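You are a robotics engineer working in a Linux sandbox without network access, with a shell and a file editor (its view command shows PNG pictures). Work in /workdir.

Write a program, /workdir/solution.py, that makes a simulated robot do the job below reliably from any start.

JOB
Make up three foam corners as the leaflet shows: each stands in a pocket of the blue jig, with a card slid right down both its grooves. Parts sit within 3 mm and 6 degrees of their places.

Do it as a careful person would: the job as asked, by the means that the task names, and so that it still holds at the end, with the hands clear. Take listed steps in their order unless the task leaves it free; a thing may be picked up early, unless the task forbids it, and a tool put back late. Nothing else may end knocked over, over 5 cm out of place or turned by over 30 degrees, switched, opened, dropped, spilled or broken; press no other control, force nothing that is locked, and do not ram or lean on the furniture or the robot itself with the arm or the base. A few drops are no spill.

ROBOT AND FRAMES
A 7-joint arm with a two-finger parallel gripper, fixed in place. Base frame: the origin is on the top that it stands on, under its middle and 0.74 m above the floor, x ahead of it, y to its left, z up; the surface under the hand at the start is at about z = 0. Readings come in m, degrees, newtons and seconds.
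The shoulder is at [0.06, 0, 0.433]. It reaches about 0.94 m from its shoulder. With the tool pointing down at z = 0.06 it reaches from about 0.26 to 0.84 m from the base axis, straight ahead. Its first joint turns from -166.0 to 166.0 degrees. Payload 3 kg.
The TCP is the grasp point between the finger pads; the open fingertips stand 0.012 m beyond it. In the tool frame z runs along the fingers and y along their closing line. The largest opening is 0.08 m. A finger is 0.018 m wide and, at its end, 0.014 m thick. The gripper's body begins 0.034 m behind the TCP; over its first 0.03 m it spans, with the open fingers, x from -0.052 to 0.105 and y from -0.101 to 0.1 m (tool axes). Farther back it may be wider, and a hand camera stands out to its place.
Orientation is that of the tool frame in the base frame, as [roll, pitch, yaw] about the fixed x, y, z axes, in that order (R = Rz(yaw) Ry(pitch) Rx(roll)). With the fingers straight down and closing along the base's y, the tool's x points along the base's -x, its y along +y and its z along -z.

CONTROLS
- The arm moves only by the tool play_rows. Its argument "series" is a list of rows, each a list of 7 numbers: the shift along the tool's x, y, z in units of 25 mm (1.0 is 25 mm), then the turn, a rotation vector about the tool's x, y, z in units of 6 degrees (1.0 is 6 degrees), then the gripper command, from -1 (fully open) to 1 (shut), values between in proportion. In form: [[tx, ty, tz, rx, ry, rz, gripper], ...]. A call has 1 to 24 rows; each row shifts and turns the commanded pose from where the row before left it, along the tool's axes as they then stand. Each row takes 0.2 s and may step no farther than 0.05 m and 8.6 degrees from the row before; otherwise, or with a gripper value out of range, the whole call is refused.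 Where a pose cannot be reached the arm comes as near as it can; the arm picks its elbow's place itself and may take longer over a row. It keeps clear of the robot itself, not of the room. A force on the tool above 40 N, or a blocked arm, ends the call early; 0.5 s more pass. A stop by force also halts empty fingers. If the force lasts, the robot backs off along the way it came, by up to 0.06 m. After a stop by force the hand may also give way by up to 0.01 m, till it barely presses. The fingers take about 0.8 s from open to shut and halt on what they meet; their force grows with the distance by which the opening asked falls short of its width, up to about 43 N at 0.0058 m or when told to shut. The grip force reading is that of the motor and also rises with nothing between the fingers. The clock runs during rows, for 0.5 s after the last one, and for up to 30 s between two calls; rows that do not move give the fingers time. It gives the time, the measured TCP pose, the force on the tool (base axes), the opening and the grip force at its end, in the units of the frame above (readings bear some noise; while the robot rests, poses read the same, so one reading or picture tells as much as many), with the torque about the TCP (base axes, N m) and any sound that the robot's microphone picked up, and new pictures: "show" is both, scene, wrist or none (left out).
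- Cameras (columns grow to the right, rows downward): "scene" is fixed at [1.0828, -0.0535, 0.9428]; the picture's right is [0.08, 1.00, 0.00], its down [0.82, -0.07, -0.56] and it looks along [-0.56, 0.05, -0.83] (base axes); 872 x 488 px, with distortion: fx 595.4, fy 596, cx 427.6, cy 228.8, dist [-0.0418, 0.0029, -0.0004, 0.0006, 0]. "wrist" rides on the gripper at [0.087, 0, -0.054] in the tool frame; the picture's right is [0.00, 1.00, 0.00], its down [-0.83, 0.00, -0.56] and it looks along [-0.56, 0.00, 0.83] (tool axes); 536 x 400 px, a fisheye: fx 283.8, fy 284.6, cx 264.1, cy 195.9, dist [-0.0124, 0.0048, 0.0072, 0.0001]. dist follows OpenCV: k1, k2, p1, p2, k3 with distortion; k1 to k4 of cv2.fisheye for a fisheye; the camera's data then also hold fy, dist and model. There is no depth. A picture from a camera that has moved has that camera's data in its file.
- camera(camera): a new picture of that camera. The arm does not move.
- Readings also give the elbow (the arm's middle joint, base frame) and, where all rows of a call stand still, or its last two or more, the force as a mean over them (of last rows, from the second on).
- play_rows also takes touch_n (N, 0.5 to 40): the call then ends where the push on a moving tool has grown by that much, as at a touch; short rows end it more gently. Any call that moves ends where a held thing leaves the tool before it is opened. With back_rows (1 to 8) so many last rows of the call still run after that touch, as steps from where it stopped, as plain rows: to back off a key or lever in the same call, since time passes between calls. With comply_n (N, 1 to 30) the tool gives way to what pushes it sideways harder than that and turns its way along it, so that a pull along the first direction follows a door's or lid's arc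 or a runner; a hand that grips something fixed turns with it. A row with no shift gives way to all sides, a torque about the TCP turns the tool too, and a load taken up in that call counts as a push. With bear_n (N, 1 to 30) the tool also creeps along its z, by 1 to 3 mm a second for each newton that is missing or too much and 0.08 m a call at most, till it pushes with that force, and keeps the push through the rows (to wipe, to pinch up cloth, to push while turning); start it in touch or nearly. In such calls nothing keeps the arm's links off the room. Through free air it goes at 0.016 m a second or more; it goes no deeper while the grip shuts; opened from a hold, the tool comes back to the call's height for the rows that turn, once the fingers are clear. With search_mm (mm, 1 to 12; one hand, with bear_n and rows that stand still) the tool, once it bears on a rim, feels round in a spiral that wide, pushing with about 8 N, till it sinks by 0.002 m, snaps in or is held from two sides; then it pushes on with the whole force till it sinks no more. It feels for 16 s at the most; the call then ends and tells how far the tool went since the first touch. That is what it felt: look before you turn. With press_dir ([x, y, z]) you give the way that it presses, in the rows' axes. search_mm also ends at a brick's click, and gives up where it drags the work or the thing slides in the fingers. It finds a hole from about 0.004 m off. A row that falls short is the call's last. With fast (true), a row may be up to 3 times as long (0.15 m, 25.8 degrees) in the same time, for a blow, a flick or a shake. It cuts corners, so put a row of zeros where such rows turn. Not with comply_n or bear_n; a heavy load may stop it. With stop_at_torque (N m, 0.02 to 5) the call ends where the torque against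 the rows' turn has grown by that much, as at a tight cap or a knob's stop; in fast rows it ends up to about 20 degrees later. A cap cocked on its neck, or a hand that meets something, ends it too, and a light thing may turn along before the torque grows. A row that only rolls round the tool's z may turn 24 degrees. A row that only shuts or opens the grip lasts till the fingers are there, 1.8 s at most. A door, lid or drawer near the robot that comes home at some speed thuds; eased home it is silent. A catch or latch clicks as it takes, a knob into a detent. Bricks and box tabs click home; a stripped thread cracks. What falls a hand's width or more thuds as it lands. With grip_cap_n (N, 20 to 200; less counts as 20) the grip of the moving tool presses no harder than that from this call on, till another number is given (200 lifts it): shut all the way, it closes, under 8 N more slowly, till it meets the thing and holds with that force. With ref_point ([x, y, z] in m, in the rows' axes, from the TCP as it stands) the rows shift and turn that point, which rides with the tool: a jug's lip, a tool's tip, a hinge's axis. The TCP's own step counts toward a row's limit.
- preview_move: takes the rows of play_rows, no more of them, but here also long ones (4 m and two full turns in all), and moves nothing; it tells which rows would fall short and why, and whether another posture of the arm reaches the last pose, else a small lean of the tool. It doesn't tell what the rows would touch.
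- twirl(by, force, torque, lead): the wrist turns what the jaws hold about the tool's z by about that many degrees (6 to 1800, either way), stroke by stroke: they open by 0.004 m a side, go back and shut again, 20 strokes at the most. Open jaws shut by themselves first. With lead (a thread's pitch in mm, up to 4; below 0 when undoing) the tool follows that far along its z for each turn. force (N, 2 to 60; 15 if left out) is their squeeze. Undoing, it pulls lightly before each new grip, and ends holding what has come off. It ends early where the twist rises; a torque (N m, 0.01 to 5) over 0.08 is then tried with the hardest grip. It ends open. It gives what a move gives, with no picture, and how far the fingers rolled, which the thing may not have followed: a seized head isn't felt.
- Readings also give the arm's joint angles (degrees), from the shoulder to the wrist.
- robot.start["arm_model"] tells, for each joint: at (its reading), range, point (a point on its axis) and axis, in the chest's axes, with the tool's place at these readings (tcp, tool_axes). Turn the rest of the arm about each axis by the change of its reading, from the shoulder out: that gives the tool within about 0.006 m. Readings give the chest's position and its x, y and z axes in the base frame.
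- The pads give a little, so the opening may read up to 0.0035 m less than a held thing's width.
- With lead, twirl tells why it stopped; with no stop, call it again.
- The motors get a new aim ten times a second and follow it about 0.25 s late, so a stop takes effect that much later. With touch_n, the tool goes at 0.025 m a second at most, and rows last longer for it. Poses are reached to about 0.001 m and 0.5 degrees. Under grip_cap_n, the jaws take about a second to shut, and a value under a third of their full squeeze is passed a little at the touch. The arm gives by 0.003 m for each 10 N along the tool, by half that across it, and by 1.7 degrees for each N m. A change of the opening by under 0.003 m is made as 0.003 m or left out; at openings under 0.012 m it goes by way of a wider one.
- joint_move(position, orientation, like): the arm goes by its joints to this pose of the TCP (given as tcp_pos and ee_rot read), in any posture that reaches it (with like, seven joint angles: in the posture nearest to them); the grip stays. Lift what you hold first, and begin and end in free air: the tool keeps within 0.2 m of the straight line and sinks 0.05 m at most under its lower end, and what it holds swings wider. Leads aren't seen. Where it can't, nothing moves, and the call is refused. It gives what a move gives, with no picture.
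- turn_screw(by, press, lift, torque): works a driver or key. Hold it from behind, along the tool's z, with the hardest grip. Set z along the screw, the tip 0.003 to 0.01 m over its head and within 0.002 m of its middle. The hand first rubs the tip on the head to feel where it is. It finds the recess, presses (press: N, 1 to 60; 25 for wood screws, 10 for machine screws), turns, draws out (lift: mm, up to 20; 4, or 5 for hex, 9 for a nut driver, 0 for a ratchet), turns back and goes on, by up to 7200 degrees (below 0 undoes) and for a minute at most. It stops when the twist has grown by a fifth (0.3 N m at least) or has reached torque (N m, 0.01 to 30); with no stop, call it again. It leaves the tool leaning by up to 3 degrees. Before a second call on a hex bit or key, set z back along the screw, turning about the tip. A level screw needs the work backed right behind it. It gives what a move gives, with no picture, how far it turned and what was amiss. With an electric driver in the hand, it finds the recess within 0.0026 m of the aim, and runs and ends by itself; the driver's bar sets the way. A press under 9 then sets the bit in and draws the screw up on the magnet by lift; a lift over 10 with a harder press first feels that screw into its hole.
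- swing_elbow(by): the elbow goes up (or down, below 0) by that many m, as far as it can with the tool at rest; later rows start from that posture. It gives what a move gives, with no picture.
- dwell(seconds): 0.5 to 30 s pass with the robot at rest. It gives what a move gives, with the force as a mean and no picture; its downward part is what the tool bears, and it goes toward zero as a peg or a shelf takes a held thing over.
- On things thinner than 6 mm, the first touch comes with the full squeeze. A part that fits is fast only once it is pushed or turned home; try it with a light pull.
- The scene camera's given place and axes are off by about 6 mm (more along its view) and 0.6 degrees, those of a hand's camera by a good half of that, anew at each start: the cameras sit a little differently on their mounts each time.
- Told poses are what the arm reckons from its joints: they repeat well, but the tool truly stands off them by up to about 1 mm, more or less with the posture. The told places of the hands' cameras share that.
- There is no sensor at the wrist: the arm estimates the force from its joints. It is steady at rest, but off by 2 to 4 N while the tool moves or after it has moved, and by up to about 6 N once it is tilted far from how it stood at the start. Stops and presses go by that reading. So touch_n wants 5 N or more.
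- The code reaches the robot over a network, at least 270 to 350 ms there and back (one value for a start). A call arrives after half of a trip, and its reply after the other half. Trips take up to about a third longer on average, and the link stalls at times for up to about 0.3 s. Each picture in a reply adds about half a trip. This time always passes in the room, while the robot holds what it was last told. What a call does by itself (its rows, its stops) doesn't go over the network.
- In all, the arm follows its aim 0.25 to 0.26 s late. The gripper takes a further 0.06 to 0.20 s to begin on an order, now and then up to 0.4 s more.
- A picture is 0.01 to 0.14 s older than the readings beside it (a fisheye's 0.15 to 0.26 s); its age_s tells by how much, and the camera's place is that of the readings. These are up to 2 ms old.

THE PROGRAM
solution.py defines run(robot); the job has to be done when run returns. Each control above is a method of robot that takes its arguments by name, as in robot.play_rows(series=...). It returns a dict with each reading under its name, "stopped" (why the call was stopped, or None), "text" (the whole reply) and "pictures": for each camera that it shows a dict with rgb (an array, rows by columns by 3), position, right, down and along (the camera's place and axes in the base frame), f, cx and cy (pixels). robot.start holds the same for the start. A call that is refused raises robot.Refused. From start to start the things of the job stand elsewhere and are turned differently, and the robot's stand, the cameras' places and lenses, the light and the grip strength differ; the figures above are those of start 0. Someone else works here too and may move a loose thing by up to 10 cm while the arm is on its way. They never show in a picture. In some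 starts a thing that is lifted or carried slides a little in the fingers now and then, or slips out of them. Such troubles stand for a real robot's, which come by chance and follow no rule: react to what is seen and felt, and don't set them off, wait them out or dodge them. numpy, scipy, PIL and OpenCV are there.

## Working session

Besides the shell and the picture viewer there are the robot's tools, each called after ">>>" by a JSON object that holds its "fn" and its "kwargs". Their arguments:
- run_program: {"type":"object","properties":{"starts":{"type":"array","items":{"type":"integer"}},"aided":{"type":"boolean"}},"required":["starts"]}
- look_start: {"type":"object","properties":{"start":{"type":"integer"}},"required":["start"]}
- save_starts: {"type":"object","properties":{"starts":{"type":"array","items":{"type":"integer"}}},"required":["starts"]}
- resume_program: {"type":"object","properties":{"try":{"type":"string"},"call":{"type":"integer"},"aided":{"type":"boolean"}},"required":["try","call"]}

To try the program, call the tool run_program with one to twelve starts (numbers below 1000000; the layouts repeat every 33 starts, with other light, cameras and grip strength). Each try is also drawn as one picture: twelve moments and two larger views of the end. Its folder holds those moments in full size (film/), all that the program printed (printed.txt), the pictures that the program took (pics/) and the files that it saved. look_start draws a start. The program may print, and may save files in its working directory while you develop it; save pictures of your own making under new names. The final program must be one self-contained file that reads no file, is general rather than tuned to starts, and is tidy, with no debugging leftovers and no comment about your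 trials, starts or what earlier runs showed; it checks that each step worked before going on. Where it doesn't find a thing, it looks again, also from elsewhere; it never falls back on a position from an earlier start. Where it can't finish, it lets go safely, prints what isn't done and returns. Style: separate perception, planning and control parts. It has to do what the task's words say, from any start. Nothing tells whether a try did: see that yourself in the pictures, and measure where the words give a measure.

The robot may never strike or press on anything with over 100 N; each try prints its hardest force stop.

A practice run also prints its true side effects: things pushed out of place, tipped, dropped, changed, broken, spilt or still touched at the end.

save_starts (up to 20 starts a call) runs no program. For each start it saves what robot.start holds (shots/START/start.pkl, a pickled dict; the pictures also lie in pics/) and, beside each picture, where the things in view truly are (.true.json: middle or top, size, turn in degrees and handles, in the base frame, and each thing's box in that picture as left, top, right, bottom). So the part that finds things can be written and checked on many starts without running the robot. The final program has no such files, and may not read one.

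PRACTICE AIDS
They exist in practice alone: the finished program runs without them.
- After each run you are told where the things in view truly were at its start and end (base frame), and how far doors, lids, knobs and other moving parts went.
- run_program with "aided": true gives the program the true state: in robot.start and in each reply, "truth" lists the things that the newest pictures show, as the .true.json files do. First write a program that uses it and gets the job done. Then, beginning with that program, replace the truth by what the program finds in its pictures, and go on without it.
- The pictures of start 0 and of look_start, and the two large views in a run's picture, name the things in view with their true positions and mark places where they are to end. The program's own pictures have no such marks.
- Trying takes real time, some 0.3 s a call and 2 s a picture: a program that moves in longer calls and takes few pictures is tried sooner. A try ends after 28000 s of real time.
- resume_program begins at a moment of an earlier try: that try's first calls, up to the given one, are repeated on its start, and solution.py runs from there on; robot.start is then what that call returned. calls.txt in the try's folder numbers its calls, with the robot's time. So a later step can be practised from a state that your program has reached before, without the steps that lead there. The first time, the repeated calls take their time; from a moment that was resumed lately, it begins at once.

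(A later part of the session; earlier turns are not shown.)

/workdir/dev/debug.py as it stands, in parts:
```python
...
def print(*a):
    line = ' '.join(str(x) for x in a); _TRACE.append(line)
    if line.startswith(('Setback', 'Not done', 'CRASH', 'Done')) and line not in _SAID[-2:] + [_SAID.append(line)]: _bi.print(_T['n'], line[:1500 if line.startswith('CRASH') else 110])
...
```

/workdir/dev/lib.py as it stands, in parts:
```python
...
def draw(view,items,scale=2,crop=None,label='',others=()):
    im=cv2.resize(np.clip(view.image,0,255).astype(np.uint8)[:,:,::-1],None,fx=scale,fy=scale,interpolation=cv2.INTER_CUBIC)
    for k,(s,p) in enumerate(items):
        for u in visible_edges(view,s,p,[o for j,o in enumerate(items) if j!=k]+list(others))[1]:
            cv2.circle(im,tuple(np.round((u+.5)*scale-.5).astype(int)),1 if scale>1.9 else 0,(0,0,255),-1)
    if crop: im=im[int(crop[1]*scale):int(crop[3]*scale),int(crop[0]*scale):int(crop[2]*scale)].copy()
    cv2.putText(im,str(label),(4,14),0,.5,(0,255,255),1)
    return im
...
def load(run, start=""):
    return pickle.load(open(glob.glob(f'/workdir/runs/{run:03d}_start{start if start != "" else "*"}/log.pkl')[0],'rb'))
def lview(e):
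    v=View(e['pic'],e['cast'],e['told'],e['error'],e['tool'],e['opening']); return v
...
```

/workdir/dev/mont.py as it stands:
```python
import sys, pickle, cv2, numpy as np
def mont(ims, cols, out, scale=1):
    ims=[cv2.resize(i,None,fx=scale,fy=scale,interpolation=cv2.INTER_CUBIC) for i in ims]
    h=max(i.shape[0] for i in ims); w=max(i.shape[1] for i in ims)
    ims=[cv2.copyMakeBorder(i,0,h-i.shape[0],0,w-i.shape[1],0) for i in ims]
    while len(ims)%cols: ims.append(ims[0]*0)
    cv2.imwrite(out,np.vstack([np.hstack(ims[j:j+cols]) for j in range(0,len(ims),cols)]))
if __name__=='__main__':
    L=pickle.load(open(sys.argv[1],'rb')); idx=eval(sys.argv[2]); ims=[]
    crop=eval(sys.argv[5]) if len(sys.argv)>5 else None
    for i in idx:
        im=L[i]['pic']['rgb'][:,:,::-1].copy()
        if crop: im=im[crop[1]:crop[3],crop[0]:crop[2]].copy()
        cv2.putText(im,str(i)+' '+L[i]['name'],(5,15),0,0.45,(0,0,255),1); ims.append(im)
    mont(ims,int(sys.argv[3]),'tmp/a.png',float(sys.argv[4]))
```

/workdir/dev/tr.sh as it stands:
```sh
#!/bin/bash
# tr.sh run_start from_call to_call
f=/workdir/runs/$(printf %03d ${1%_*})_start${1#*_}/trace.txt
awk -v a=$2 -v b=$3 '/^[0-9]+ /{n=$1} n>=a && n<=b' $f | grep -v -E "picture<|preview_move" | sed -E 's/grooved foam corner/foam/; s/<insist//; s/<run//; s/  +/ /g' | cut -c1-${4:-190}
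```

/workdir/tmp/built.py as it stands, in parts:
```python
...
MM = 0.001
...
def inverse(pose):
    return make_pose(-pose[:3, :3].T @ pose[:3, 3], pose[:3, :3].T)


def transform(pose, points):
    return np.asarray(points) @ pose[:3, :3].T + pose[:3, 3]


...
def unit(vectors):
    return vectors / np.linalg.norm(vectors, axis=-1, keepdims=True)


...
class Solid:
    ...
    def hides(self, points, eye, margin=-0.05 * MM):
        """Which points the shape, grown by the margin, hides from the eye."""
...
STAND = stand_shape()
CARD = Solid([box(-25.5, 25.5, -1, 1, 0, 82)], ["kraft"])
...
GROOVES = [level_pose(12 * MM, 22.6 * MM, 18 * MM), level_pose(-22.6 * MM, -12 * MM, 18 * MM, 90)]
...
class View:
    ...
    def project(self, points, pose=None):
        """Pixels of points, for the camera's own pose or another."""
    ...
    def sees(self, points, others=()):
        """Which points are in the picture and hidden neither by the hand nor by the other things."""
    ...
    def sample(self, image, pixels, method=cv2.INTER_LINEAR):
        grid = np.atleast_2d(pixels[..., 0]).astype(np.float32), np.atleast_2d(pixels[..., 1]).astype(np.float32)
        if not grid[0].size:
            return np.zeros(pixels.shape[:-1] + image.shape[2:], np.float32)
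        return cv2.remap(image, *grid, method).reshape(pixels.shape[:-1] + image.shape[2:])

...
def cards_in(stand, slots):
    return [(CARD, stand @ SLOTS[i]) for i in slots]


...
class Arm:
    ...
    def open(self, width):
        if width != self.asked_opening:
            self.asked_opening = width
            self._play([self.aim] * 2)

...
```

View /workdir/tmp/a.png

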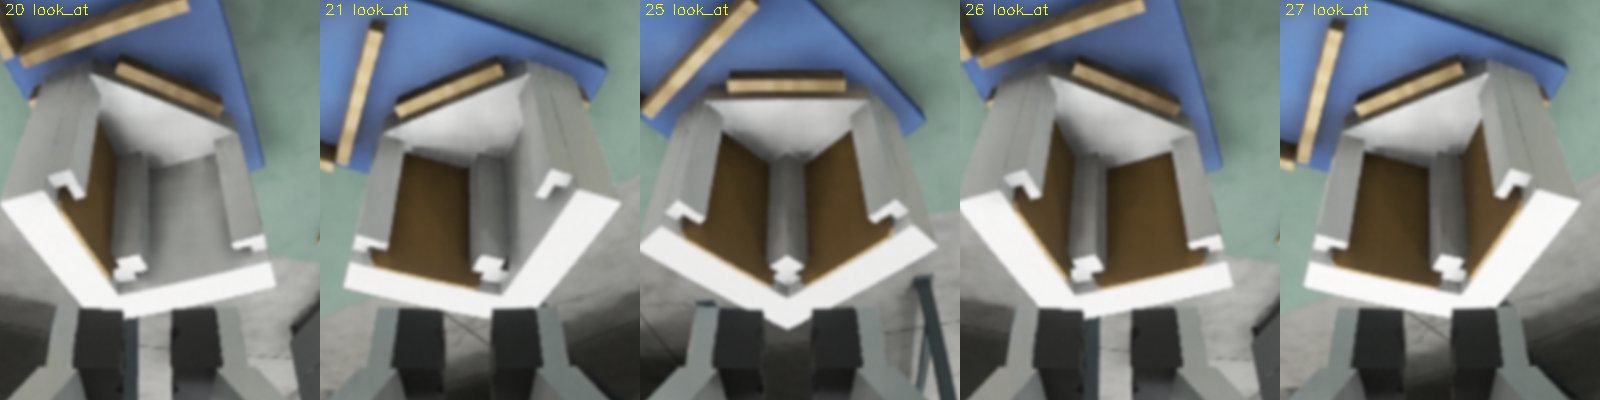

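```bash
cd /workdir && cat > dev/tkraft.py <<'EOF'
exec(open('/workdir/dev/lib.py').read())
def warm(v):
    r,g,b=np.moveaxis(np.log(v.image+4)-v.cast,-1,0); return np.dstack([r-b,r-g,g]).astype(np.float32)
def skin(v,solid,pose,others):
    eye=transform(inverse(pose),v.eye); keep=np.sum(solid.skin_normals*unit(eye-solid.skin),axis=1)>.3
    keep[keep]=~solid.hides(solid.skin[keep],eye); keep[keep]=v.sees(transform(pose,solid.skin[keep]),others)
    return v.sample(warm(v),v.project(transform(pose,solid.skin[keep])))
q=lambda a,k=0:'%.2f %.2f %.2f'%tuple(np.percentile(np.concatenate(a)[:,k],[10,50,90])) if len(a) else '-'
for run,st in [(19,s) for s in (1,2,5,7,8,9,10,11,14,15,16,17)]+[(18,13),(18,6),(15,0),(15,4),(15,12),(14,26)]:
    L=load(run,st); W=[];K=[];G=[];E=[]
    for i,e in enumerate(L[:26]):
        if e['cam']!='wrist': continue
        fs=[f for f in e['fits'] if f['name']=='card stand' and f['merit']>.68]
        if fs and e['name']=='look_at' and not W:
            v=lview(e); p=fs[0]['pose']; cs=cards_in(p,range(6))
            W.append(skin(v,STAND,p,cs)); K+=[skin(v,*c,[(STAND,p)]+cs[:k]+cs[k+1:]) for k,c in enumerate(cs)]
        fs=[f for f in e['fits'] if 'foam' in f['name'] and f['guess'] is not None]
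        if fs and e['name']=='look_at':
            v=lview(e)
            for g in (0,1):
                c=fs[0]['pose']@GROOVES[g]; there=any(np.linalg.norm(transform(c,CARD.middle)-t['centre'])<.006 for t in e['truth'])
                pts=np.array([[x*MM,MM,z*MM] for x in(-8,0,8) for z in range(55,76,4)])
                (G if there else E).append(v.sample(warm(v),v.project(transform(c,pts))))
    print(st,'wood',q(W),'| stand cards',q(K),'| groove card',q(G),'| empty',q(E),'| lum',q(W,2)[5:9],q(K,2)[5:9])
EOF
python3 dev/tkraft.py
```

```text
1 wood 0.25 0.32 0.42 | stand cards 0.28 0.40 0.95 | groove card 0.56 0.64 0.68 | empty -0.06 -0.06 -0.05 | lum 5.17 4.87
2 wood 0.28 0.37 0.46 | stand cards 0.30 0.40 1.10 | groove card 0.78 0.81 0.84 | empty -0.05 -0.05 -0.03 | lum 5.01 4.79
5 wood 0.29 0.38 0.58 | stand cards 0.30 1.12 1.24 | groove card 0.73 0.77 0.79 | empty -0.05 -0.02 -0.00 | lum 5.04 3.98
7 wood 0.37 0.44 0.59 | stand cards 0.39 1.13 1.27 | groove card 0.77 0.81 0.84 | empty -0.02 -0.01 0.00 | lum 4.83 3.77
8 wood 0.24 0.35 0.46 | stand cards 0.26 0.99 1.13 | groove card 0.67 0.73 0.76 | empty -0.06 -0.01 0.00 | lum 5.16 4.22
9 wood 0.24 0.34 0.51 | stand cards 0.28 1.07 1.19 | groove card 0.75 0.79 0.83 | empty -0.08 -0.07 -0.01 | lum 5.15 4.12
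10 wood 0.34 0.42 0.52 | stand cards 0.35 1.08 1.25 | groove card 0.71 0.75 0.77 | empty -0.01 0.01 0.02 | lum 5.05 4.04
11 wood 0.29 0.38 0.68 | stand cards 0.31 1.10 1.19 | groove card 0.80 0.84 0.89 | empty -0.04 -0.02 -0.00 | lum 5.13 4.03
14 wood 0.34 0.41 0.52 | stand cards 0.30 1.06 1.14 | groove card - | empty -0.01 -0.00 0.01 | lum 5.13 4.08
15 wood 0.32 0.38 0.54 | stand cards 0.32 1.09 1.19 | groove card 0.56 0.65 0.71 | empty -0.05 -0.04 -0.03 | lum 4.91 3.84
16 wood 0.31 0.38 0.60 | stand cards 0.31 1.12 1.21 | groove card -0.03 -0.02 0.86 | empty -0.06 -0.05 -0.03 | lum 5.09 4.01
17 wood 0.29 0.38 0.56 | stand cards 0.28 1.05 1.15 | groove card 0.67 0.72 0.77 | empty -0.03 -0.03 -0.01 | lum 5.18 4.13
13 wood 0.31 0.37 0.46 | stand cards 0.39 0.76 0.93 | groove card 0.72 0.76 0.78 | empty -0.03 -0.02 -0.01 | lum 5.17 4.49
6 wood 0.33 0.41 0.52 | stand cards 0.32 0.43 1.12 | groove card 0.67 0.74 0.78 | empty -0.02 0.01 0.03 | lum 5.08 4.93
0 wood 0.31 0.37 0.46 | stand cards 0.36 0.79 0.93 | groove card 0.74 0.79 0.83 | empty -0.06 -0.02 -0.01 | lum 5.04 4.48
4 wood 0.32 0.40 0.50 | stand cards 0.37 0.61 1.16 | groove card 0.71 0.75 0.79 | empty -0.01 0.01 0.02 | lum 5.06 4.50
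12 wood 0.25 0.34 0.55 | stand cards 0.25 1.00 1.16 | groove card -0.02 -0.01 0.74 | empty -0.02 -0.01 -0.00 | lum 5.15 4.15
26 wood 0.30 0.38 0.54 | stand cards 0.30 1.02 1.15 | groove card 0.63 0.70 0.74 | empty -0.04 -0.03 -0.03 | lum 4.93 3.88
```

```bash
cd /workdir && dev/tr.sh 19_14 64 70 170;  dev/tr.sh 19_14 78 126 150 | grep -v -E "VIEW|open<|move<" | head -70
```

```text
64 143s pinch<take<grip_at_slot n2 p[ 85.6 329.3 79.9] r[-179.9, 0.1, 0.5] w1.5 F[-1.5, -1.3, 1.8] q[ 83 27 10 160 33 -8 -122] 
65 144s move<pick_card<face_wall n3 p[ 84.9 329.4 105.2] r[-179.9, 0.2, 0.5] w1.5 F[-1.0, -0.9, 0.7] q[ 90 21 6 161 41 -3 -126] 
66 146s move<pick_card<face_wall n4 p[ 87. 349.6 178.7] r[180.0, 0.1, 0.5] w1.5 F[-1.2, -1.0, -0.1] q[ 118 4 -30 164 10 12 -102] 
67 147s move<travel<face_wall n2 p[ 87.7 358.7 225.2] r[180.0, 0.1, 0.6] w1.5 F[-1.2, -1.4, -0.4] q[116 -7 -33 163 -10 23 -88] 
68 148s travel<face_wall<advance n0 p[ 87.7 358.8 225. ] r[-179.9, 0.1, 0.5] w1.5 F[-1.3, -1.2, -0.5] q[116 -7 -33 163 -9 23 -88] out of reach, approached as far as the a
69 150s move<travel<face_wall n13 p[208.8 335. 225.3] r[179.9, 0.3, -11.2] w0.0 F[-1.3, -1.0, 0.2] q[109 -7 -46 162 -12 23 -95] STOP stopped in row 4: the held thing left
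Setback DROP card [209. 335. 225.]
70 151s travel<withdraw<logged n0 p[208.5 335.4 225. ] r[179.9, 0.2, -11.1] w0.0 F[-1.4, -1.0, 0.1] q[109 -7 -45 162 -12 23 -95] out of reach, approached as far as the ar
80 172s travel<withdraw n0 p[143.8 350. 225.2] r[-179.8, -4.2, 176.0] w0.0 F[-1.4, -0.9, 0.0] q[ 98 -6 -23 163 4 24 75] out of reach, approached as fa
81 173s travel<look_at<inspect n0 p[143.8 350.1 225.2] r[-179.8, -4.2, 176.0] w0.0 F[-1.4, -0.9, 0.0] q[ 98 -6 -23 163 4 24 75] out of reach, approach
83 177s travel<look_at<inspect n0 p[490.6 335.9 189.3] r[-179.9, 5.6, 115.2] w0.0 F[-0.9, -1.4, 0.1] q[ 69 27 -29 126 14 32 96] out of reach, approach
 locate corner jig (428.7 356.7 -0.9 y139.7 t0.0) merit 0.87 moved [ 0.1 -0.2 -0.9] [ 0. -0. -0.] err [-0.3 -0.3 -0.9] -0.3
 locate foam (514.1 288.5 13.2 y140.6 t0.0) merit 0.84 moved [ 0.2 -0.2 0.1] [-0. 0. 0.] err [-0.9 -0.5 -0.8] -0.4
 OFFSET 0 [ 0.7 -0.1 0.1] [-0. 0. 0.9] {}
 locate card stand (126.3 385.2 -0.4 y0.5 t0.0) merit 0.59 moved [-0.3 0.3 -0.4] [-0. -0. -0.] err [ 0.3 0.2 -0.4] -0.5
90 196s travel<look_at<seek n0 p[122.4 354.6 320.3] r[180.0, -4.4, -99.6] w22.0 F[-0.2, -1.0, 1.4] q[ 52 -23 29 157 15 49 -12] out of reach, approache
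 find card stand (127.5 385.7 -0.4 y0.5 t0.0) merit 0.88 err [ 1.5 0.7 -0.4] -0.5 2.3s
 find card stand (127.5 385.7 -0.4 y90.5 t0.0) merit 0.42 err [ 1.5 0.7 -0.4] 89.5 2.3s
Setback: the card stand wasn't where it had been.
92 202s travel<withdraw n0 p[122.5 354.6 320.3] r[180.0, -4.4, -99.7] w22.0 F[0.1, -0.8, 0.8] q[ 71 -21 9 158 4 48 -4] out of reach, approached as far
 locate corner jig (428.8 356.9 -0.9 y139.7 t0.1) merit 0.85 moved [-0. -0.2 -0.9] [ 0. -0. 0.] err [-0.2 -0.1 -0.9] -0.3
 locate foam (514.2 288.6 13.2 y140.7 t0.0) merit 0.85 moved [-0.1 -0.2 0.2] [-0. 0. 0.1] err [-0.8 -0.4 -0.8] -0.3
 OFFSET 0 [ 0.6 -0.1 0.2] [-0. 0. 1.] {}
 locate card stand (126.5 385.0 -0.4 y0.5 t0.0) merit 0.60 moved [-1. -0.6 -0.4] [-0. -0. 0.] err [ 0.5 0. -0.4] -0.5
99 222s feel<grip_at_slot<pick_card n9 p[169.2 330.7 80.3] r[179.9, -0.1, 0.5] w22.0 F[-1.1, -1.8, 0.3] q[ 65 28 -5 154 -56 -3 -64] 
100 224s pinch<take<grip_at_slot n2 p[169.2 331.3 81.3] r[-179.9, -0.1, 0.4] w3.3 F[-0.9, 0.2, 2.8] q[ 65 28 -5 154 -56 -3 -64] 
104 232s travel<face_wall<advance n0 p[491.1 279.8 212.6] r[179.9, 0.2, -39.5] w3.3 F[-1.5, -0.9, -0.2] q[ 6 18 26 134 -15 30 -97] out of reach, appro
 held card moved [-14.1 -3.8 4.2] [0. 0. 0.] err [-6.3 -3.2 4.9] 0.5
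 locate foam (512.0 290.2 13.4 y137.5 t0.1) merit 0.32 moved [2.7 0.2 0.2] [ 0. 0.1 -3.2] err [-29.1 21.3 -17.6] -2.5
108 237s travel<withdraw<line_up n0 p[491.4 280.5 224.4] r[179.9, 0.1, -39.5] w3.3 F[-1.4, -0.9, -1.8] q[ 5 16 26 134 -14 32 -98] out of reach, approa
110 242s travel<look_at<seek n0 p[331.1 259.6 319.5] r[179.9, -4.0, -135.8] w3.3 F[-1.0, -0.9, -1.8] q[ 14 -21 31 155 14 48 -11] out of reach, approac
 find corner jig (430.5 355.2 0.2 y139.9 t0.0) merit 0.54 err [ 1.5 -1.8 0.2] -0.1 1.0s
113 248s travel<look_at<overviews n0 p[373.7 255.9 419.4] r[-180.0, -4.3, -140.6] w3.3 F[-1.0, -1.0, -2.4] q[ 31 -22 8 142 3 64 -3] out of reach, appr
 find corner jig (430.6 356.6 -0.8 y139.9 t0.0) merit 0.34 err [ 1.6 -0.4 -0.8] -0.1 3.1s
 find corner jig (409.3 360.2 2.1 y140.2 t0.4) merit 0.86 err [-19.6 3.3 2.1] 0.2 3.1s
 find corner jig (400.7 364.2 -0.6 y139.7 t1.0) merit 0.62 err [-28.1 7.2 -0.6] -0.3 3.1s
 find corner jig (430.1 356.9 0.2 y140.0 t0.1) merit 0.40 err [ 1.1 -0.1 0.2] -0.0 1.1s
 find corner jig (428.7 354.7 1.0 y140.1 t0.0) merit 0.55 err [-0.3 -2.3 1. ] 0.1 0.8s
 find corner jig (430.8 354.7 -1.4 y139.7 t0.1) merit 0.73 err [ 1.8 -2.3 -1.4] -0.3 2.9s
 find corner jig (344.6 427.9 -1.7 y139.8 t0.1) merit 0.41 err [-84.4 70.8 -1.7] -0.2 2.9s
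 find corner jig (430.1 355.2 -0.3 y139.9 t0.0) merit 0.75 err [ 1.1 -1.8 -0.3] -0.1 1.2s
Setback: the corner wasn't where it had been.
```

```bash
cd /workdir && for s in 8 14 15; do grep -A40 "Setback DROP" runs/019_start$s/trace.txt | grep VIEW | head -3 | tr '\n' ' '; echo; done; python3 - <<'EOF'
exec(open('dev/lib.py').read())
import re
ims=[]
for s in (14,15):
    t=open(f'runs/019_start{s}/trace.txt').read(); ids=[int(x) for x in re.findall(r'VIEW (\d+)',t[t.index('Setback DROP'):])[:3]]
    L=load(19,s)
    ims+=[draw(lview(L[i]),[],1.7,(120,60,420,330),f'{s}:{i}') for i in ids]
    pickle.dump([L[i] for i in ids],open(f'tmp/stray_{s}.pkl','wb'))
mont(ims,3,'tmp/a.png')
EOF
```

```text
   VIEW 55 wrist    VIEW 56 wrist    VIEW 57 wrist 
   VIEW 18 wrist    VIEW 19 wrist    VIEW 20 wrist 
   VIEW 27 wrist    VIEW 28 wrist    VIEW 29 wrist 
```

View /workdir/tmp/a.png

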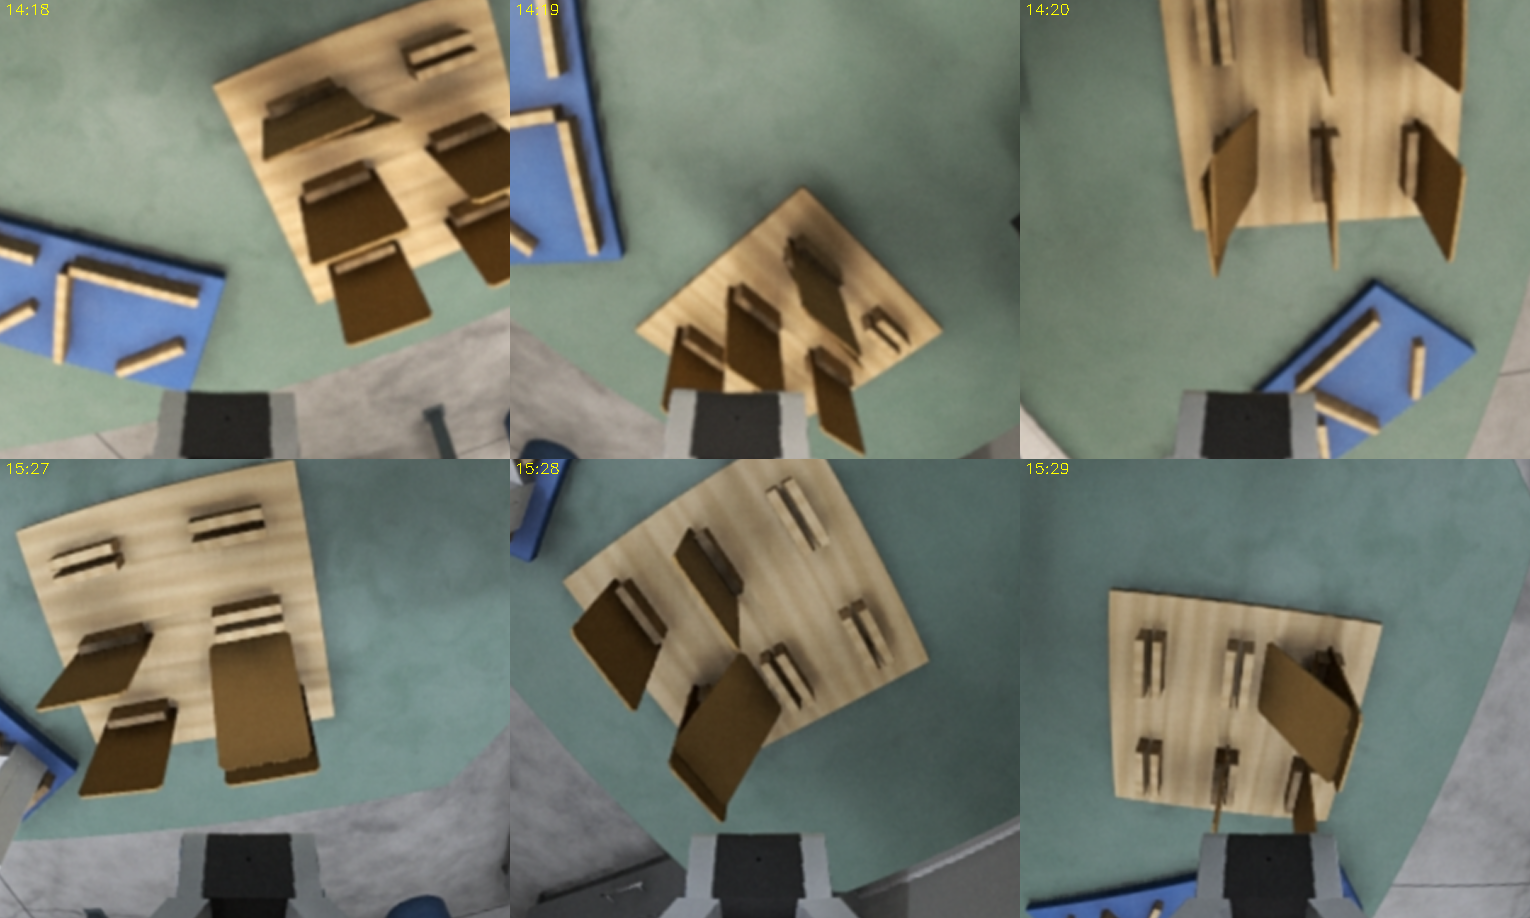

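```bash
cd /workdir; wc -l src/*.py dev/*; cat src/a_head.py src/b_view.py
```

```text
   220 src/a_head.py
   226 src/b_view.py
   263 src/c_find.py
   224 src/d_plan.py
   107 src/e_control.py
   166 src/f_scout.py
   357 src/g_job.py
    55 dev/base.py
     4 dev/build.sh
    22 dev/colours.py
    94 dev/debug.py
    23 dev/exp1.py
    43 dev/exp2.py
    25 dev/exp3.py
    30 dev/exp4.py
    64 dev/fitgeo.py
    69 dev/geo.py
    25 dev/lib.py
    15 dev/mont.py
    29 dev/reach.py
     6 dev/show.py
    17 dev/slides.py
    16 dev/strips.py
     6 dev/sub.py
     9 dev/t1.py
     8 dev/t2.py
    18 dev/t3.py
    18 dev/t4.py
    15 dev/t5.py
    19 dev/tcard.py
    21 dev/tcard2.py
    15 dev/tfind.py
    24 dev/tkraft.py
    14 dev/tplan.py
     4 dev/tr.sh
    25 dev/wb.py
  2296 total
"""Make up three foam corners: stand each in a pocket of the jig and slide a card down both grooves.

The file has five parts: the shapes of the things, perception, planning, control, and the job's steps.
Lengths are in metres, angles in degrees, and a pose is a 4 x 4 matrix in the base frame.
"""
import contextlib
import itertools

import cv2
import numpy as np
from scipy.optimize import least_squares
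from scipy.spatial.transform import Rotation

MM = 0.001
UP = np.array([0.0, 0.0, 1.0])


class Trouble(Exception):
    """A step of the job could not be done."""


# ======================================================================================
# Poses and shapes
# ======================================================================================

def turn(axis, degrees):
    return Rotation.from_rotvec(np.radians(degrees) * np.asarray(axis, float)).as_matrix()


def make_pose(position=(0, 0, 0), axes=np.eye(3)):
    pose = np.eye(4)
    pose[:3, :3], pose[:3, 3] = axes, position
    return pose


def level_pose(x, y, z, yaw=0.0):
    return make_pose((x, y, z), turn(UP, yaw))


def inverse(pose):
    return make_pose(-pose[:3, :3].T @ pose[:3, 3], pose[:3, :3].T)


def transform(pose, points):
    return np.asarray(points) @ pose[:3, :3].T + pose[:3, 3]


def shifted(pose, offset):
    return make_pose(pose[:3, 3] + offset, pose[:3, :3])


def step_pose(step):
    """The pose of a step [x, y, z, rotation vector in degrees]."""
    return make_pose(step[:3], Rotation.from_rotvec(step[3:], degrees=True).as_matrix())


def step_between(first, second):
    """The step, in the axes of the first pose, that leads to the second."""
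    change = inverse(first) @ second
    return np.r_[change[:3, 3], Rotation.from_matrix(change[:3, :3]).as_rotvec(degrees=True)]


def apart(first, second):
    """Distance and angle between two poses."""
    step = step_between(first, second)
    return np.linalg.norm(step[:3]), np.linalg.norm(step[3:])


def yaw_of(pose):
    return np.degrees(np.arctan2(pose[1, 0] - pose[0, 1], pose[0, 0] + pose[1, 1]))


def angle_between(first, second):
    return np.degrees(np.arctan2(np.linalg.norm(np.cross(first, second)), np.dot(first, second)))


def unit(vectors):
    return vectors / np.linalg.norm(vectors, axis=-1, keepdims=True)


def prism(outline, low, high):
    """An upright convex prism from measures in millimetres, its outline made anticlockwise."""
    outline = np.array(outline, float) * MM
    following = np.roll(outline, -1, axis=0)
    if np.sum(outline[:, 0] * following[:, 1] - outline[:, 1] * following[:, 0]) < 0:
        outline = outline[::-1]
    return outline, low * MM, high * MM


def box(x0, x1, y0, y1, z0, z1):
    return prism([(x0, y0), (x1, y0), (x1, y1), (x0, y1)], z0, z1)


class Solid:
    """A rigid shape made of prisms, with points along its outer edges and over its faces."""

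    def __init__(self, prisms, colours=None, edge_gap=3 * MM, skin_gap=8 * MM):
        self.prisms = prisms
        self.hulls = [self._planes(*p) for p in prisms]
        self.corners = np.array([[*xy, z] for outline, *levels in prisms for xy in outline for z in levels])
        self.middle = (self.corners.min(axis=0) + self.corners.max(axis=0)) / 2
        self.edge_points, self.edge_ways, self.edge_faces = self._edges(np.broadcast_to(edge_gap, len(prisms)))
        self.skin, self.skin_normals, owners = self._skin(skin_gap)
        self.skin_colours = np.array(colours or [""] * len(prisms))[owners]

    @staticmethod
    def _planes(outline, low, high):
        sides = np.roll(outline, -1, axis=0) - outline
        normals = unit(np.c_[sides[:, 1], -sides[:, 0], np.zeros(len(sides))])
        return np.vstack([normals, UP, -UP]), np.r_[(normals[:, :2] * outline).sum(axis=1), high, -low]

    def _edges(self, gaps):
        found = []
        for (outline, low, high), (normals, _), gap in zip(self.prisms, self.hulls, gaps):
            for i, (a, b) in enumerate(zip(outline, np.roll(outline, -1, axis=0))):
                for start, end, other in (([*a, high], [*b, high], UP), ([*a, low], [*b, low], -UP),
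                                          ([*a, low], [*a, high], normals[(i - 1) % len(outline)])):
                    span = np.subtract(end, start)
                    count = max(1, round(np.linalg.norm(span) / gap))
                    found += [(start + span * (k + 0.5) / count, unit(span), normals[i], other)
                              for k in range(count)]
        points, ways, first, second = (np.array(column) for column in zip(*found))
        free = np.ones(len(points), bool)
        for one, other in ((first, second), (second, first)):
            free &= self.distance(points + 0.3 * MM * one - 0.1 * MM * other) > 0
        return points[free], ways[free], np.stack([first, second], axis=1)[free]

    def _skin(self, gap):
        def spread(length):
            count = max(1, round(length / gap))
            return (np.arange(count) + 0.5) / count * length

        found = []
        for owner, ((outline, low, high), (normals, limits)) in enumerate(zip(self.prisms, self.hulls)):
            for a, b, normal in zip(outline, np.roll(outline, -1, axis=0), normals):
                found += [([*(a + unit(b - a) * s), low + h], normal, owner)
                          for s in spread(np.linalg.norm(b - a)) for h in spread(high - low)]
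            axes = np.array([unit(outline[1] - outline[0]), -normals[0, :2]])
            flat = outline @ axes.T
            for offset in itertools.product(*(spread(size) for size in np.ptp(flat, axis=0))):
                xy = (flat.min(axis=0) + offset) @ axes
                if np.all(normals[:-2, :2] @ xy < limits[:-2]):
                    found += [([*xy, high], UP, owner), ([*xy, low], -UP, owner)]
        points, normals, owners = (np.array(column) for column in zip(*found))
        free = self.distance(points + 0.3 * MM * normals) > 0
        return points[free], normals[free], owners[free]

    def distance(self, points):
        """How far points lie outside the shape (below 0 inside)."""
        return np.min([(points @ normals.T - limits).max(axis=1) for normals, limits in self.hulls], axis=0)

    def hides(self, points, eye, margin=-0.05 * MM):
        """Which points the shape, grown by the margin, hides from the eye."""
        hidden = np.zeros(len(points), bool)
        sight = eye - points
        for normals, limits in self.hulls:
            rate = sight @ normals.T
            rate[np.abs(rate) < 1e-12] = 1e-12
            crossing = (limits + margin - points @ normals.T) / rate
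            enter = np.where(rate < 0, crossing, 0).max(axis=1)
            leave = np.where(rate > 0, crossing, 1).min(axis=1)
            hidden |= np.maximum(enter, 0) < np.minimum(leave, 1)
        return hidden


def foam_shape():
    """Origin under the middle; wall 0 runs along x at +y, wall 1 along y at -x."""
    def from_apex(outline, low, high):
        return prism([(u - 45, 45 - v) for u, v in outline], low, high)

    def block(u0, u1, v0, v1, low, high):
        return from_apex([(u0, v0), (u1, v0), (u1, v1), (u0, v1)], low, high)

    wall_and_lip = [(0, 90, 0, 20, 0, 100), (84, 90, 20, 24.8, 18, 92), (76, 90, 24.8, 29.5, 18, 92)]
    prisms = [block(*b) for b in wall_and_lip] + [block(*b[2:4], *b[:2], *b[4:]) for b in wall_and_lip]
    prisms += [block(20, 30, 20, 30, 18, 92), block(24.8, 36, 24.8, 36, 18, 92),
               from_apex([(0, 0), (90, 0), (90, 29.5), (29.5, 90), (0, 90)], 0, 18)]
    return Solid(prisms, ["white"] * len(prisms))


def jig_shape():
    prisms = [box(-172.5, 172.5, -60, 60, 0, 14)]
    along, across = unit(np.array([1.0, 1.0])), unit(np.array([1.0, -1.0]))
    for x in (-113, 0, 113):
        bar = [np.array([x, 0]) + along * a + across * b
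               for a, b in ((-30.5, 27.4), (30.5, 27.4), (30.5, 34.4), (-30.5, 34.4))]
        prisms += [box(x - 50.7, x - 43.7, -44.3, 42.7, 14, 30), box(x - 42.7, x + 44.3, 43.7, 50.7, 14, 30),
                   prism(bar, 14, 26)]
    return Solid(prisms, ["blue"] + ["wood"] * 9, edge_gap=4 * MM)


def stand_shape():
    prisms = [box(-85, 85, -85, 85, 0, 6)]
    for x, y in itertools.product((-42, 42), (-55, 0, 55)):
        prisms += [box(x - 19, x + 19, y + side * 1.4, y + side * 6.4, 6, 24) for side in (-1, 1)]
    return Solid(prisms, ["wood"] * len(prisms), edge_gap=[3 * MM] + [12 * MM] * (len(prisms) - 1))


def finger_shape(side):
    """One finger in the tool's frame, with the jaws shut."""
    return Solid([box(-9, 9, 0, side * 14, -10, 12), box(-10, 10, side * 4, side * 20, -20, -10),
                  box(-11, 11, side * 8, side * 27, -36, -20)], edge_gap=5 * MM)


FOAM = foam_shape()
JIG = jig_shape()
STAND = stand_shape()
CARD = Solid([box(-25.5, 25.5, -1, 1, 0, 82)], ["kraft"])
FINGERS = {side: finger_shape(side) for side in (-1, 1)}
PALM = Solid([box(-21, 21, -101, 101, -60, -34), box(-32, 32, -103, 103, -125, -60)], edge_gap=8 * MM)
HAND_FITTINGS = Solid([box(-52, -20, -20, 20, -95, -50), box(72, 116, -20, 20, -90, -42),
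                       box(30, 75, -10, 10, -112, -62), box(-55, 55, -55, 55, -270, -125)], edge_gap=8 * MM)

FOAM_HEIGHT, CARD_HEIGHT, CARD_WIDTH = 100 * MM, 82 * MM, 51 * MM
WALL, FINGERTIP = 20 * MM, 12 * MM
CARD_TIP, CARD_SHOULDER, CARD_HEEL = np.array([[25.5, 0, 3.5], [25.5, 0, 82], [-24.5, 0, 82]]) * MM
POCKETS = [level_pose((x + 3.1) * MM, -3.1 * MM, 14 * MM) for x in (-113, 0, 113)]
GROOVES = [level_pose(12 * MM, 22.6 * MM, 18 * MM), level_pose(-22.6 * MM, -12 * MM, 18 * MM, 90)]
SLOTS = [level_pose(x * MM, y * MM, 6 * MM) for x, y in itertools.product((-42, 42), (-55, 0, 55))]


# ======================================================================================
# Perception
# ======================================================================================

def ramp(values, low, high):
    return np.clip((values - low) / (high - low), 0, 1)


def colour_cast(rgb):
    """The camera's tint: the logarithms of red, green and blue over green, where things are about grey."""
    levels = np.log(np.asarray(rgb, np.float32)[::3, ::3].reshape(-1, 3) + 4)
    tints = (levels - levels[:, 1:2])[(levels[:, 1] > np.log(50)) & (levels.max(axis=1) < np.log(250))]
    grey = (np.abs(tints[:, 0] - tints[:, 2] - 0.08) < 0.25) & (np.abs(tints.sum(axis=1) + 0.04) < 0.13)
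    return np.median(tints[grey], axis=0) if grey.sum() > 20 else np.zeros(3, np.float32)


def camera_pose(picture):
    axes = np.array([picture["right"], picture["down"], picture["along"]], float).T
    return make_pose(picture["position"], Rotation.from_matrix(axes).as_matrix())


class View:
    """One picture with its camera: where that is told to be, and where it is with its mount's error."""

    def __init__(self, picture, cast, told, mount_error=None, tool=None, opening=0.0):
        self.cast, self.told, self.calibrated = cast, told, mount_error is not None
        self.pose = told @ mount_error if self.calibrated else told
        self.focal = np.array([picture["f"], picture.get("fy", picture["f"])])
        self.centre = np.array([picture["cx"], picture["cy"]])
        self.dist = np.r_[picture.get("dist", []), np.zeros(5)]
        self.fisheye = picture.get("model") == "fisheye"
        self.image = cv2.GaussianBlur(np.asarray(picture["rgb"], np.float32), (0, 0), 0.7)
        self.tool = tool
        self.hand = [] if tool is None else hand_parts(tool, opening)
        self._colours = self._edge_maps = None

    @property
    def eye(self):
        return self.pose[:3, 3]

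    def project(self, points, pose=None):
        """Pixels of points, for the camera's own pose or another."""
        pose = self.pose if pose is None else pose
        local = (points - pose[:3, 3]) @ pose[:3, :3]
        flat, depth, k = local[..., :2], local[..., 2], self.dist
        if self.fisheye:
            radius = np.linalg.norm(flat, axis=-1) + 1e-12
            angle = np.minimum(np.arctan2(radius, depth), 1.5)
            a2 = angle ** 2
            flat = flat * (angle * (1 + a2 * (k[0] + a2 * (k[1] + a2 * (k[2] + a2 * k[3])))) / radius)[..., None]
        else:
            x, y = np.moveaxis(np.clip(flat / np.maximum(depth, 1e-6)[..., None], -1.3, 1.3), -1, 0)
            r2 = x * x + y * y
            scale = 1 + r2 * (k[0] + r2 * (k[1] + r2 * k[4]))
            flat = np.stack([x * scale + 2 * k[2] * x * y + k[3] * (r2 + 2 * x * x),
                             y * scale + 2 * k[3] * x * y + k[2] * (r2 + 2 * y * y)], axis=-1)
        return flat * self.focal + self.centre

    def frames(self, pixels, border=5):
        size = np.array(self.image.shape[1::-1])
        inside = np.all((pixels > border) & (pixels < size - 1 - border), axis=-1)
        if self.fisheye:
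            inside &= np.linalg.norm(pixels - self.centre, axis=-1) < 1.05 * self.focal[0]
        return inside

    def sees(self, points, others=()):
        """Which points are in the picture and hidden neither by the hand nor by the other things."""
        seen = self.frames(self.project(points))
        for things, margin in ((self.hand, 2 * MM), (others, 0.3 * MM)):
            for solid, pose in things:
                back = inverse(pose)
                seen[seen] = ~solid.hides(transform(back, points[seen]), transform(back, self.eye), margin)
        return seen

    def sample(self, image, pixels, method=cv2.INTER_LINEAR):
        grid = np.atleast_2d(pixels[..., 0]).astype(np.float32), np.atleast_2d(pixels[..., 1]).astype(np.float32)
        if not grid[0].size:
            return np.zeros(pixels.shape[:-1] + image.shape[2:], np.float32)
        return cv2.remap(image, *grid, method).reshape(pixels.shape[:-1] + image.shape[2:])

    def colour(self, name):
        """A map, from 0 to 1, of how much each pixel looks like that material."""
        if self._colours is None:
            red, green, blue = np.moveaxis(np.log(self.image + 4) - self.cast, -1, 0)
            warmth, greenness = red - blue, green - red
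            wood = ramp(warmth, 0.1, 0.22) * ramp(-greenness, -0.05, 0.0)
            white = (ramp(-np.abs(warmth + 0.04), -0.28, -0.18) * ramp(-greenness, -0.13, -0.07)
                     * ramp(green, np.log(30), np.log(55)))
            self._colours = {"blue": ramp(blue - green, 0.12, 0.24) * ramp(-warmth, 0.25, 0.4),
                             "wood": wood, "kraft": wood * ramp(warmth, 0.5, 0.7), "white": white,
                             "table": ramp(greenness, 0.06, 0.11) * ramp(green - blue, -0.08, -0.02)}
        return self._colours[name]

    def edge_maps(self):
        """For eight directions, how clearly each pixel lies on an edge that crosses that direction."""
        if self._edge_maps is None:
            dx, dy = (cv2.Sobel(self.image, cv2.CV_32F, *order, scale=1 / 8) for order in ((1, 0), (0, 1)))
            maps = []
            for angle in np.arange(8) * np.pi / 8:
                c, s = float(np.cos(angle)), float(np.sin(angle))
                across, along = np.linalg.norm(c * dx + s * dy, axis=2), np.linalg.norm(c * dy - s * dx, axis=2)
                strength = np.maximum(across - 1.2 * along - 0.7, 0)
                maps.append(cv2.GaussianBlur(strength / (strength + 6), (0, 0), 1.0))
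            self._edge_maps = np.array(maps)
        return self._edge_maps

    def nearest_edges(self, pixels, normals, span):
        """Offset along the normal, and strength, of the likeliest edge within the span of each pixel."""
        steps = np.arange(-span - 1, span + 1.01, 0.5)
        line = pixels[:, None] + steps[:, None] * normals[:, None]
        sideways = (normals[:, ::-1] * [-1, 1])[:, None]
        profile = sum(self.sample(self.image, line + k * sideways, cv2.INTER_CUBIC) for k in (-1.2, 0, 1.2)) / 3
        slope = np.linalg.norm(profile[:, 2:] - profile[:, :-2], axis=2)
        before, at, after = slope[:, :-2], slope[:, 1:-1], slope[:, 2:]
        merit = np.where((at >= before) & (at > after), np.sqrt(at) * np.exp(-(steps[2:-2] / span) ** 2), 0)
        best = np.arange(len(pixels)), merit.argmax(axis=1)
        bend = np.minimum(before[best] - 2 * at[best] + after[best], -1e-6)
        offsets = steps[2:-2][best[1]] + np.clip(0.25 * (before[best] - after[best]) / bend, -0.5, 0.5)
        return offsets, np.where(merit[best] > 0, at[best], 0)


def hand_parts(tool, opening):
    return [(PALM, tool)] + [(finger, tool @ make_pose((0, side * opening / 2, 0))) for side, finger in FINGERS.items()]


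def visible_edges(view, solid, pose, others=()):
    """Edge points of a thing that the view shows (in the thing's frame), their pixels and normals."""
    eye = transform(inverse(pose), view.eye)
    facing = np.einsum("nij,nj->ni", solid.edge_faces, unit(eye - solid.edge_points)) > 0
    keep = facing.sum(axis=1) == 1 if solid is CARD else facing.any(axis=1)
    keep[keep] = ~solid.hides(solid.edge_points[keep], eye)
    keep[keep] = view.sees(transform(pose, solid.edge_points[keep]), others)
    points = solid.edge_points[keep]
    pixels = view.project(transform(pose, points))
    tangents = view.project(transform(pose, points + MM * solid.edge_ways[keep])) - pixels
    scale = view.focal[0] * MM / np.linalg.norm(points - eye, axis=1)
    long = np.linalg.norm(tangents, axis=1) > 0.2 * scale
    return points[long], pixels[long], unit(tangents[long])[:, ::-1] * [-1, 1]


def edge_support(view, solid, pose, others=()):
    """The share of a thing's visible edges that the picture bears out, and how many points that rests on."""
    _, pixels, normals = visible_edges(view, solid, pose, others)
    offsets, strengths = view.nearest_edges(pixels, normals, 2.0)
    return np.sum((np.abs(offsets) < 1.0) & (strengths > 3)) / max(len(pixels), 1), len(pixels)


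def colour_support(view, solid, pose, others=()):
    """The share of a thing's visible faces that have the right colour, and how many points that rests on."""
    eye = transform(inverse(pose), view.eye)
    keep = np.sum(solid.skin_normals * unit(eye - solid.skin), axis=1) > 0.15
    keep[keep] = ~solid.hides(solid.skin[keep], eye)
    keep[keep] = view.sees(transform(pose, solid.skin[keep]), others)
    pixels, names = view.project(transform(pose, solid.skin[keep])), solid.skin_colours[keep]
    total = sum(view.sample(view.colour(name), pixels[names == name]).sum() for name in set(names))
    return total / max(len(names), 1), len(names)


def fit_edges(views, solid, guess, doubt, others=(), spans=(4, 3, 2, 2), mount_doubt=None, prior=None):
    """Fit a thing's pose, and if asked the camera's mount error, to the edges in some views.

    The doubt is how far the pose may lie from the prior (or the guess): six figures, in the thing's axes.
    """
    prior = guess if prior is None else prior
    doubts = np.r_[doubt, [] if mount_doubt is None else mount_doubt]
    mount = step_between(views[0].told, views[0].pose)
    values = np.r_[step_between(prior, guess), [] if mount_doubt is None else mount] / doubts

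    def unpack(scaled):
        full = scaled * doubts
        return prior @ step_pose(full[:6]), step_pose(full[6:] if len(full) > 6 else mount)

    for span in spans:
        pose, error = unpack(values)
        matches = []
        for view in views:
            if mount_doubt is not None:
                view.pose = view.told @ error
            points, pixels, normals = visible_edges(view, solid, pose, others)
            offsets, strengths = view.nearest_edges(pixels, normals, span)
            weights = ramp(strengths, 2, 14)
            matches.append((view, points, pixels + offsets[:, None] * normals, normals, weights))

        def misses(scaled):
            pose, error = unpack(scaled)
            return np.concatenate([
                ((view.project(transform(pose, points), view.pose if mount_doubt is None else view.told @ error)
                  - targets) * normals).sum(axis=1) for view, points, targets, normals, _ in matches])

        trust = np.concatenate([match[4] for match in matches])
        base = misses(values)
        slopes = np.array([(misses(values + 1e-3 * e) - base) / 1e-3 for e in np.eye(len(values))]).T
        change = np.zeros(len(values))
        for _ in range(6):
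            weights = 0.3 * trust / (1 + ((base + slopes @ change) / (span / 4)) ** 2)
            change = -np.linalg.solve((slopes.T * weights) @ slopes + np.eye(len(values)),
                                      slopes.T @ (weights * base) + values)
        values = values + change
    return unpack(values)


def search_nearby(view, solid, guess, ranges, others=(), pivot=np.eye(4), count=3):
    """The best few poses on a grid round a guess. Ranges: {axis of the pivot frame, 0 to 5: (extent, step)}."""
    points, _, normals = visible_edges(view, solid, guess, others)
    if len(points) < 10:
        return [guess]
    every = max(1, len(points) // 200)
    points = transform(inverse(pivot), points[::every])
    bins = np.round(np.arctan2(normals[::every, 1], normals[::every, 0]) * 8 / np.pi).astype(int) % 8
    ticks = [np.arange(-round(e / s), round(e / s) + 1) * s for e, s in (ranges.get(i, (0, 1)) for i in range(6))]
    steps = np.array(list(itertools.product(*ticks)), float)
    maps, scores = view.edge_maps(), []
    for part in np.array_split(steps, len(steps) // 500 + 1):
        turned = Rotation.from_rotvec(part[:, 3:], degrees=True).as_matrix() @ points.T
        pixels = view.project(transform(guess @ pivot, turned.transpose(0, 2, 1) + part[:, None, :3]))
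        columns, rows = (np.clip(np.round(pixels[..., i]).astype(int), 0, maps.shape[2 - i] - 1) for i in (0, 1))
        scores.append(maps[bins, rows, columns].mean(axis=1))
    scores, grain = np.concatenate(scores), np.array([ranges.get(i, (0, 1))[1] for i in range(6)])
    best = []
    while len(best) < count and scores.max() > 0:
        step = steps[scores.argmax()]
        best.append(guess @ pivot @ step_pose(step) @ inverse(pivot))
        scores[np.all(np.abs(steps - step) < 2.5 * grain, axis=1)] = 0
    return best or [guess]
```

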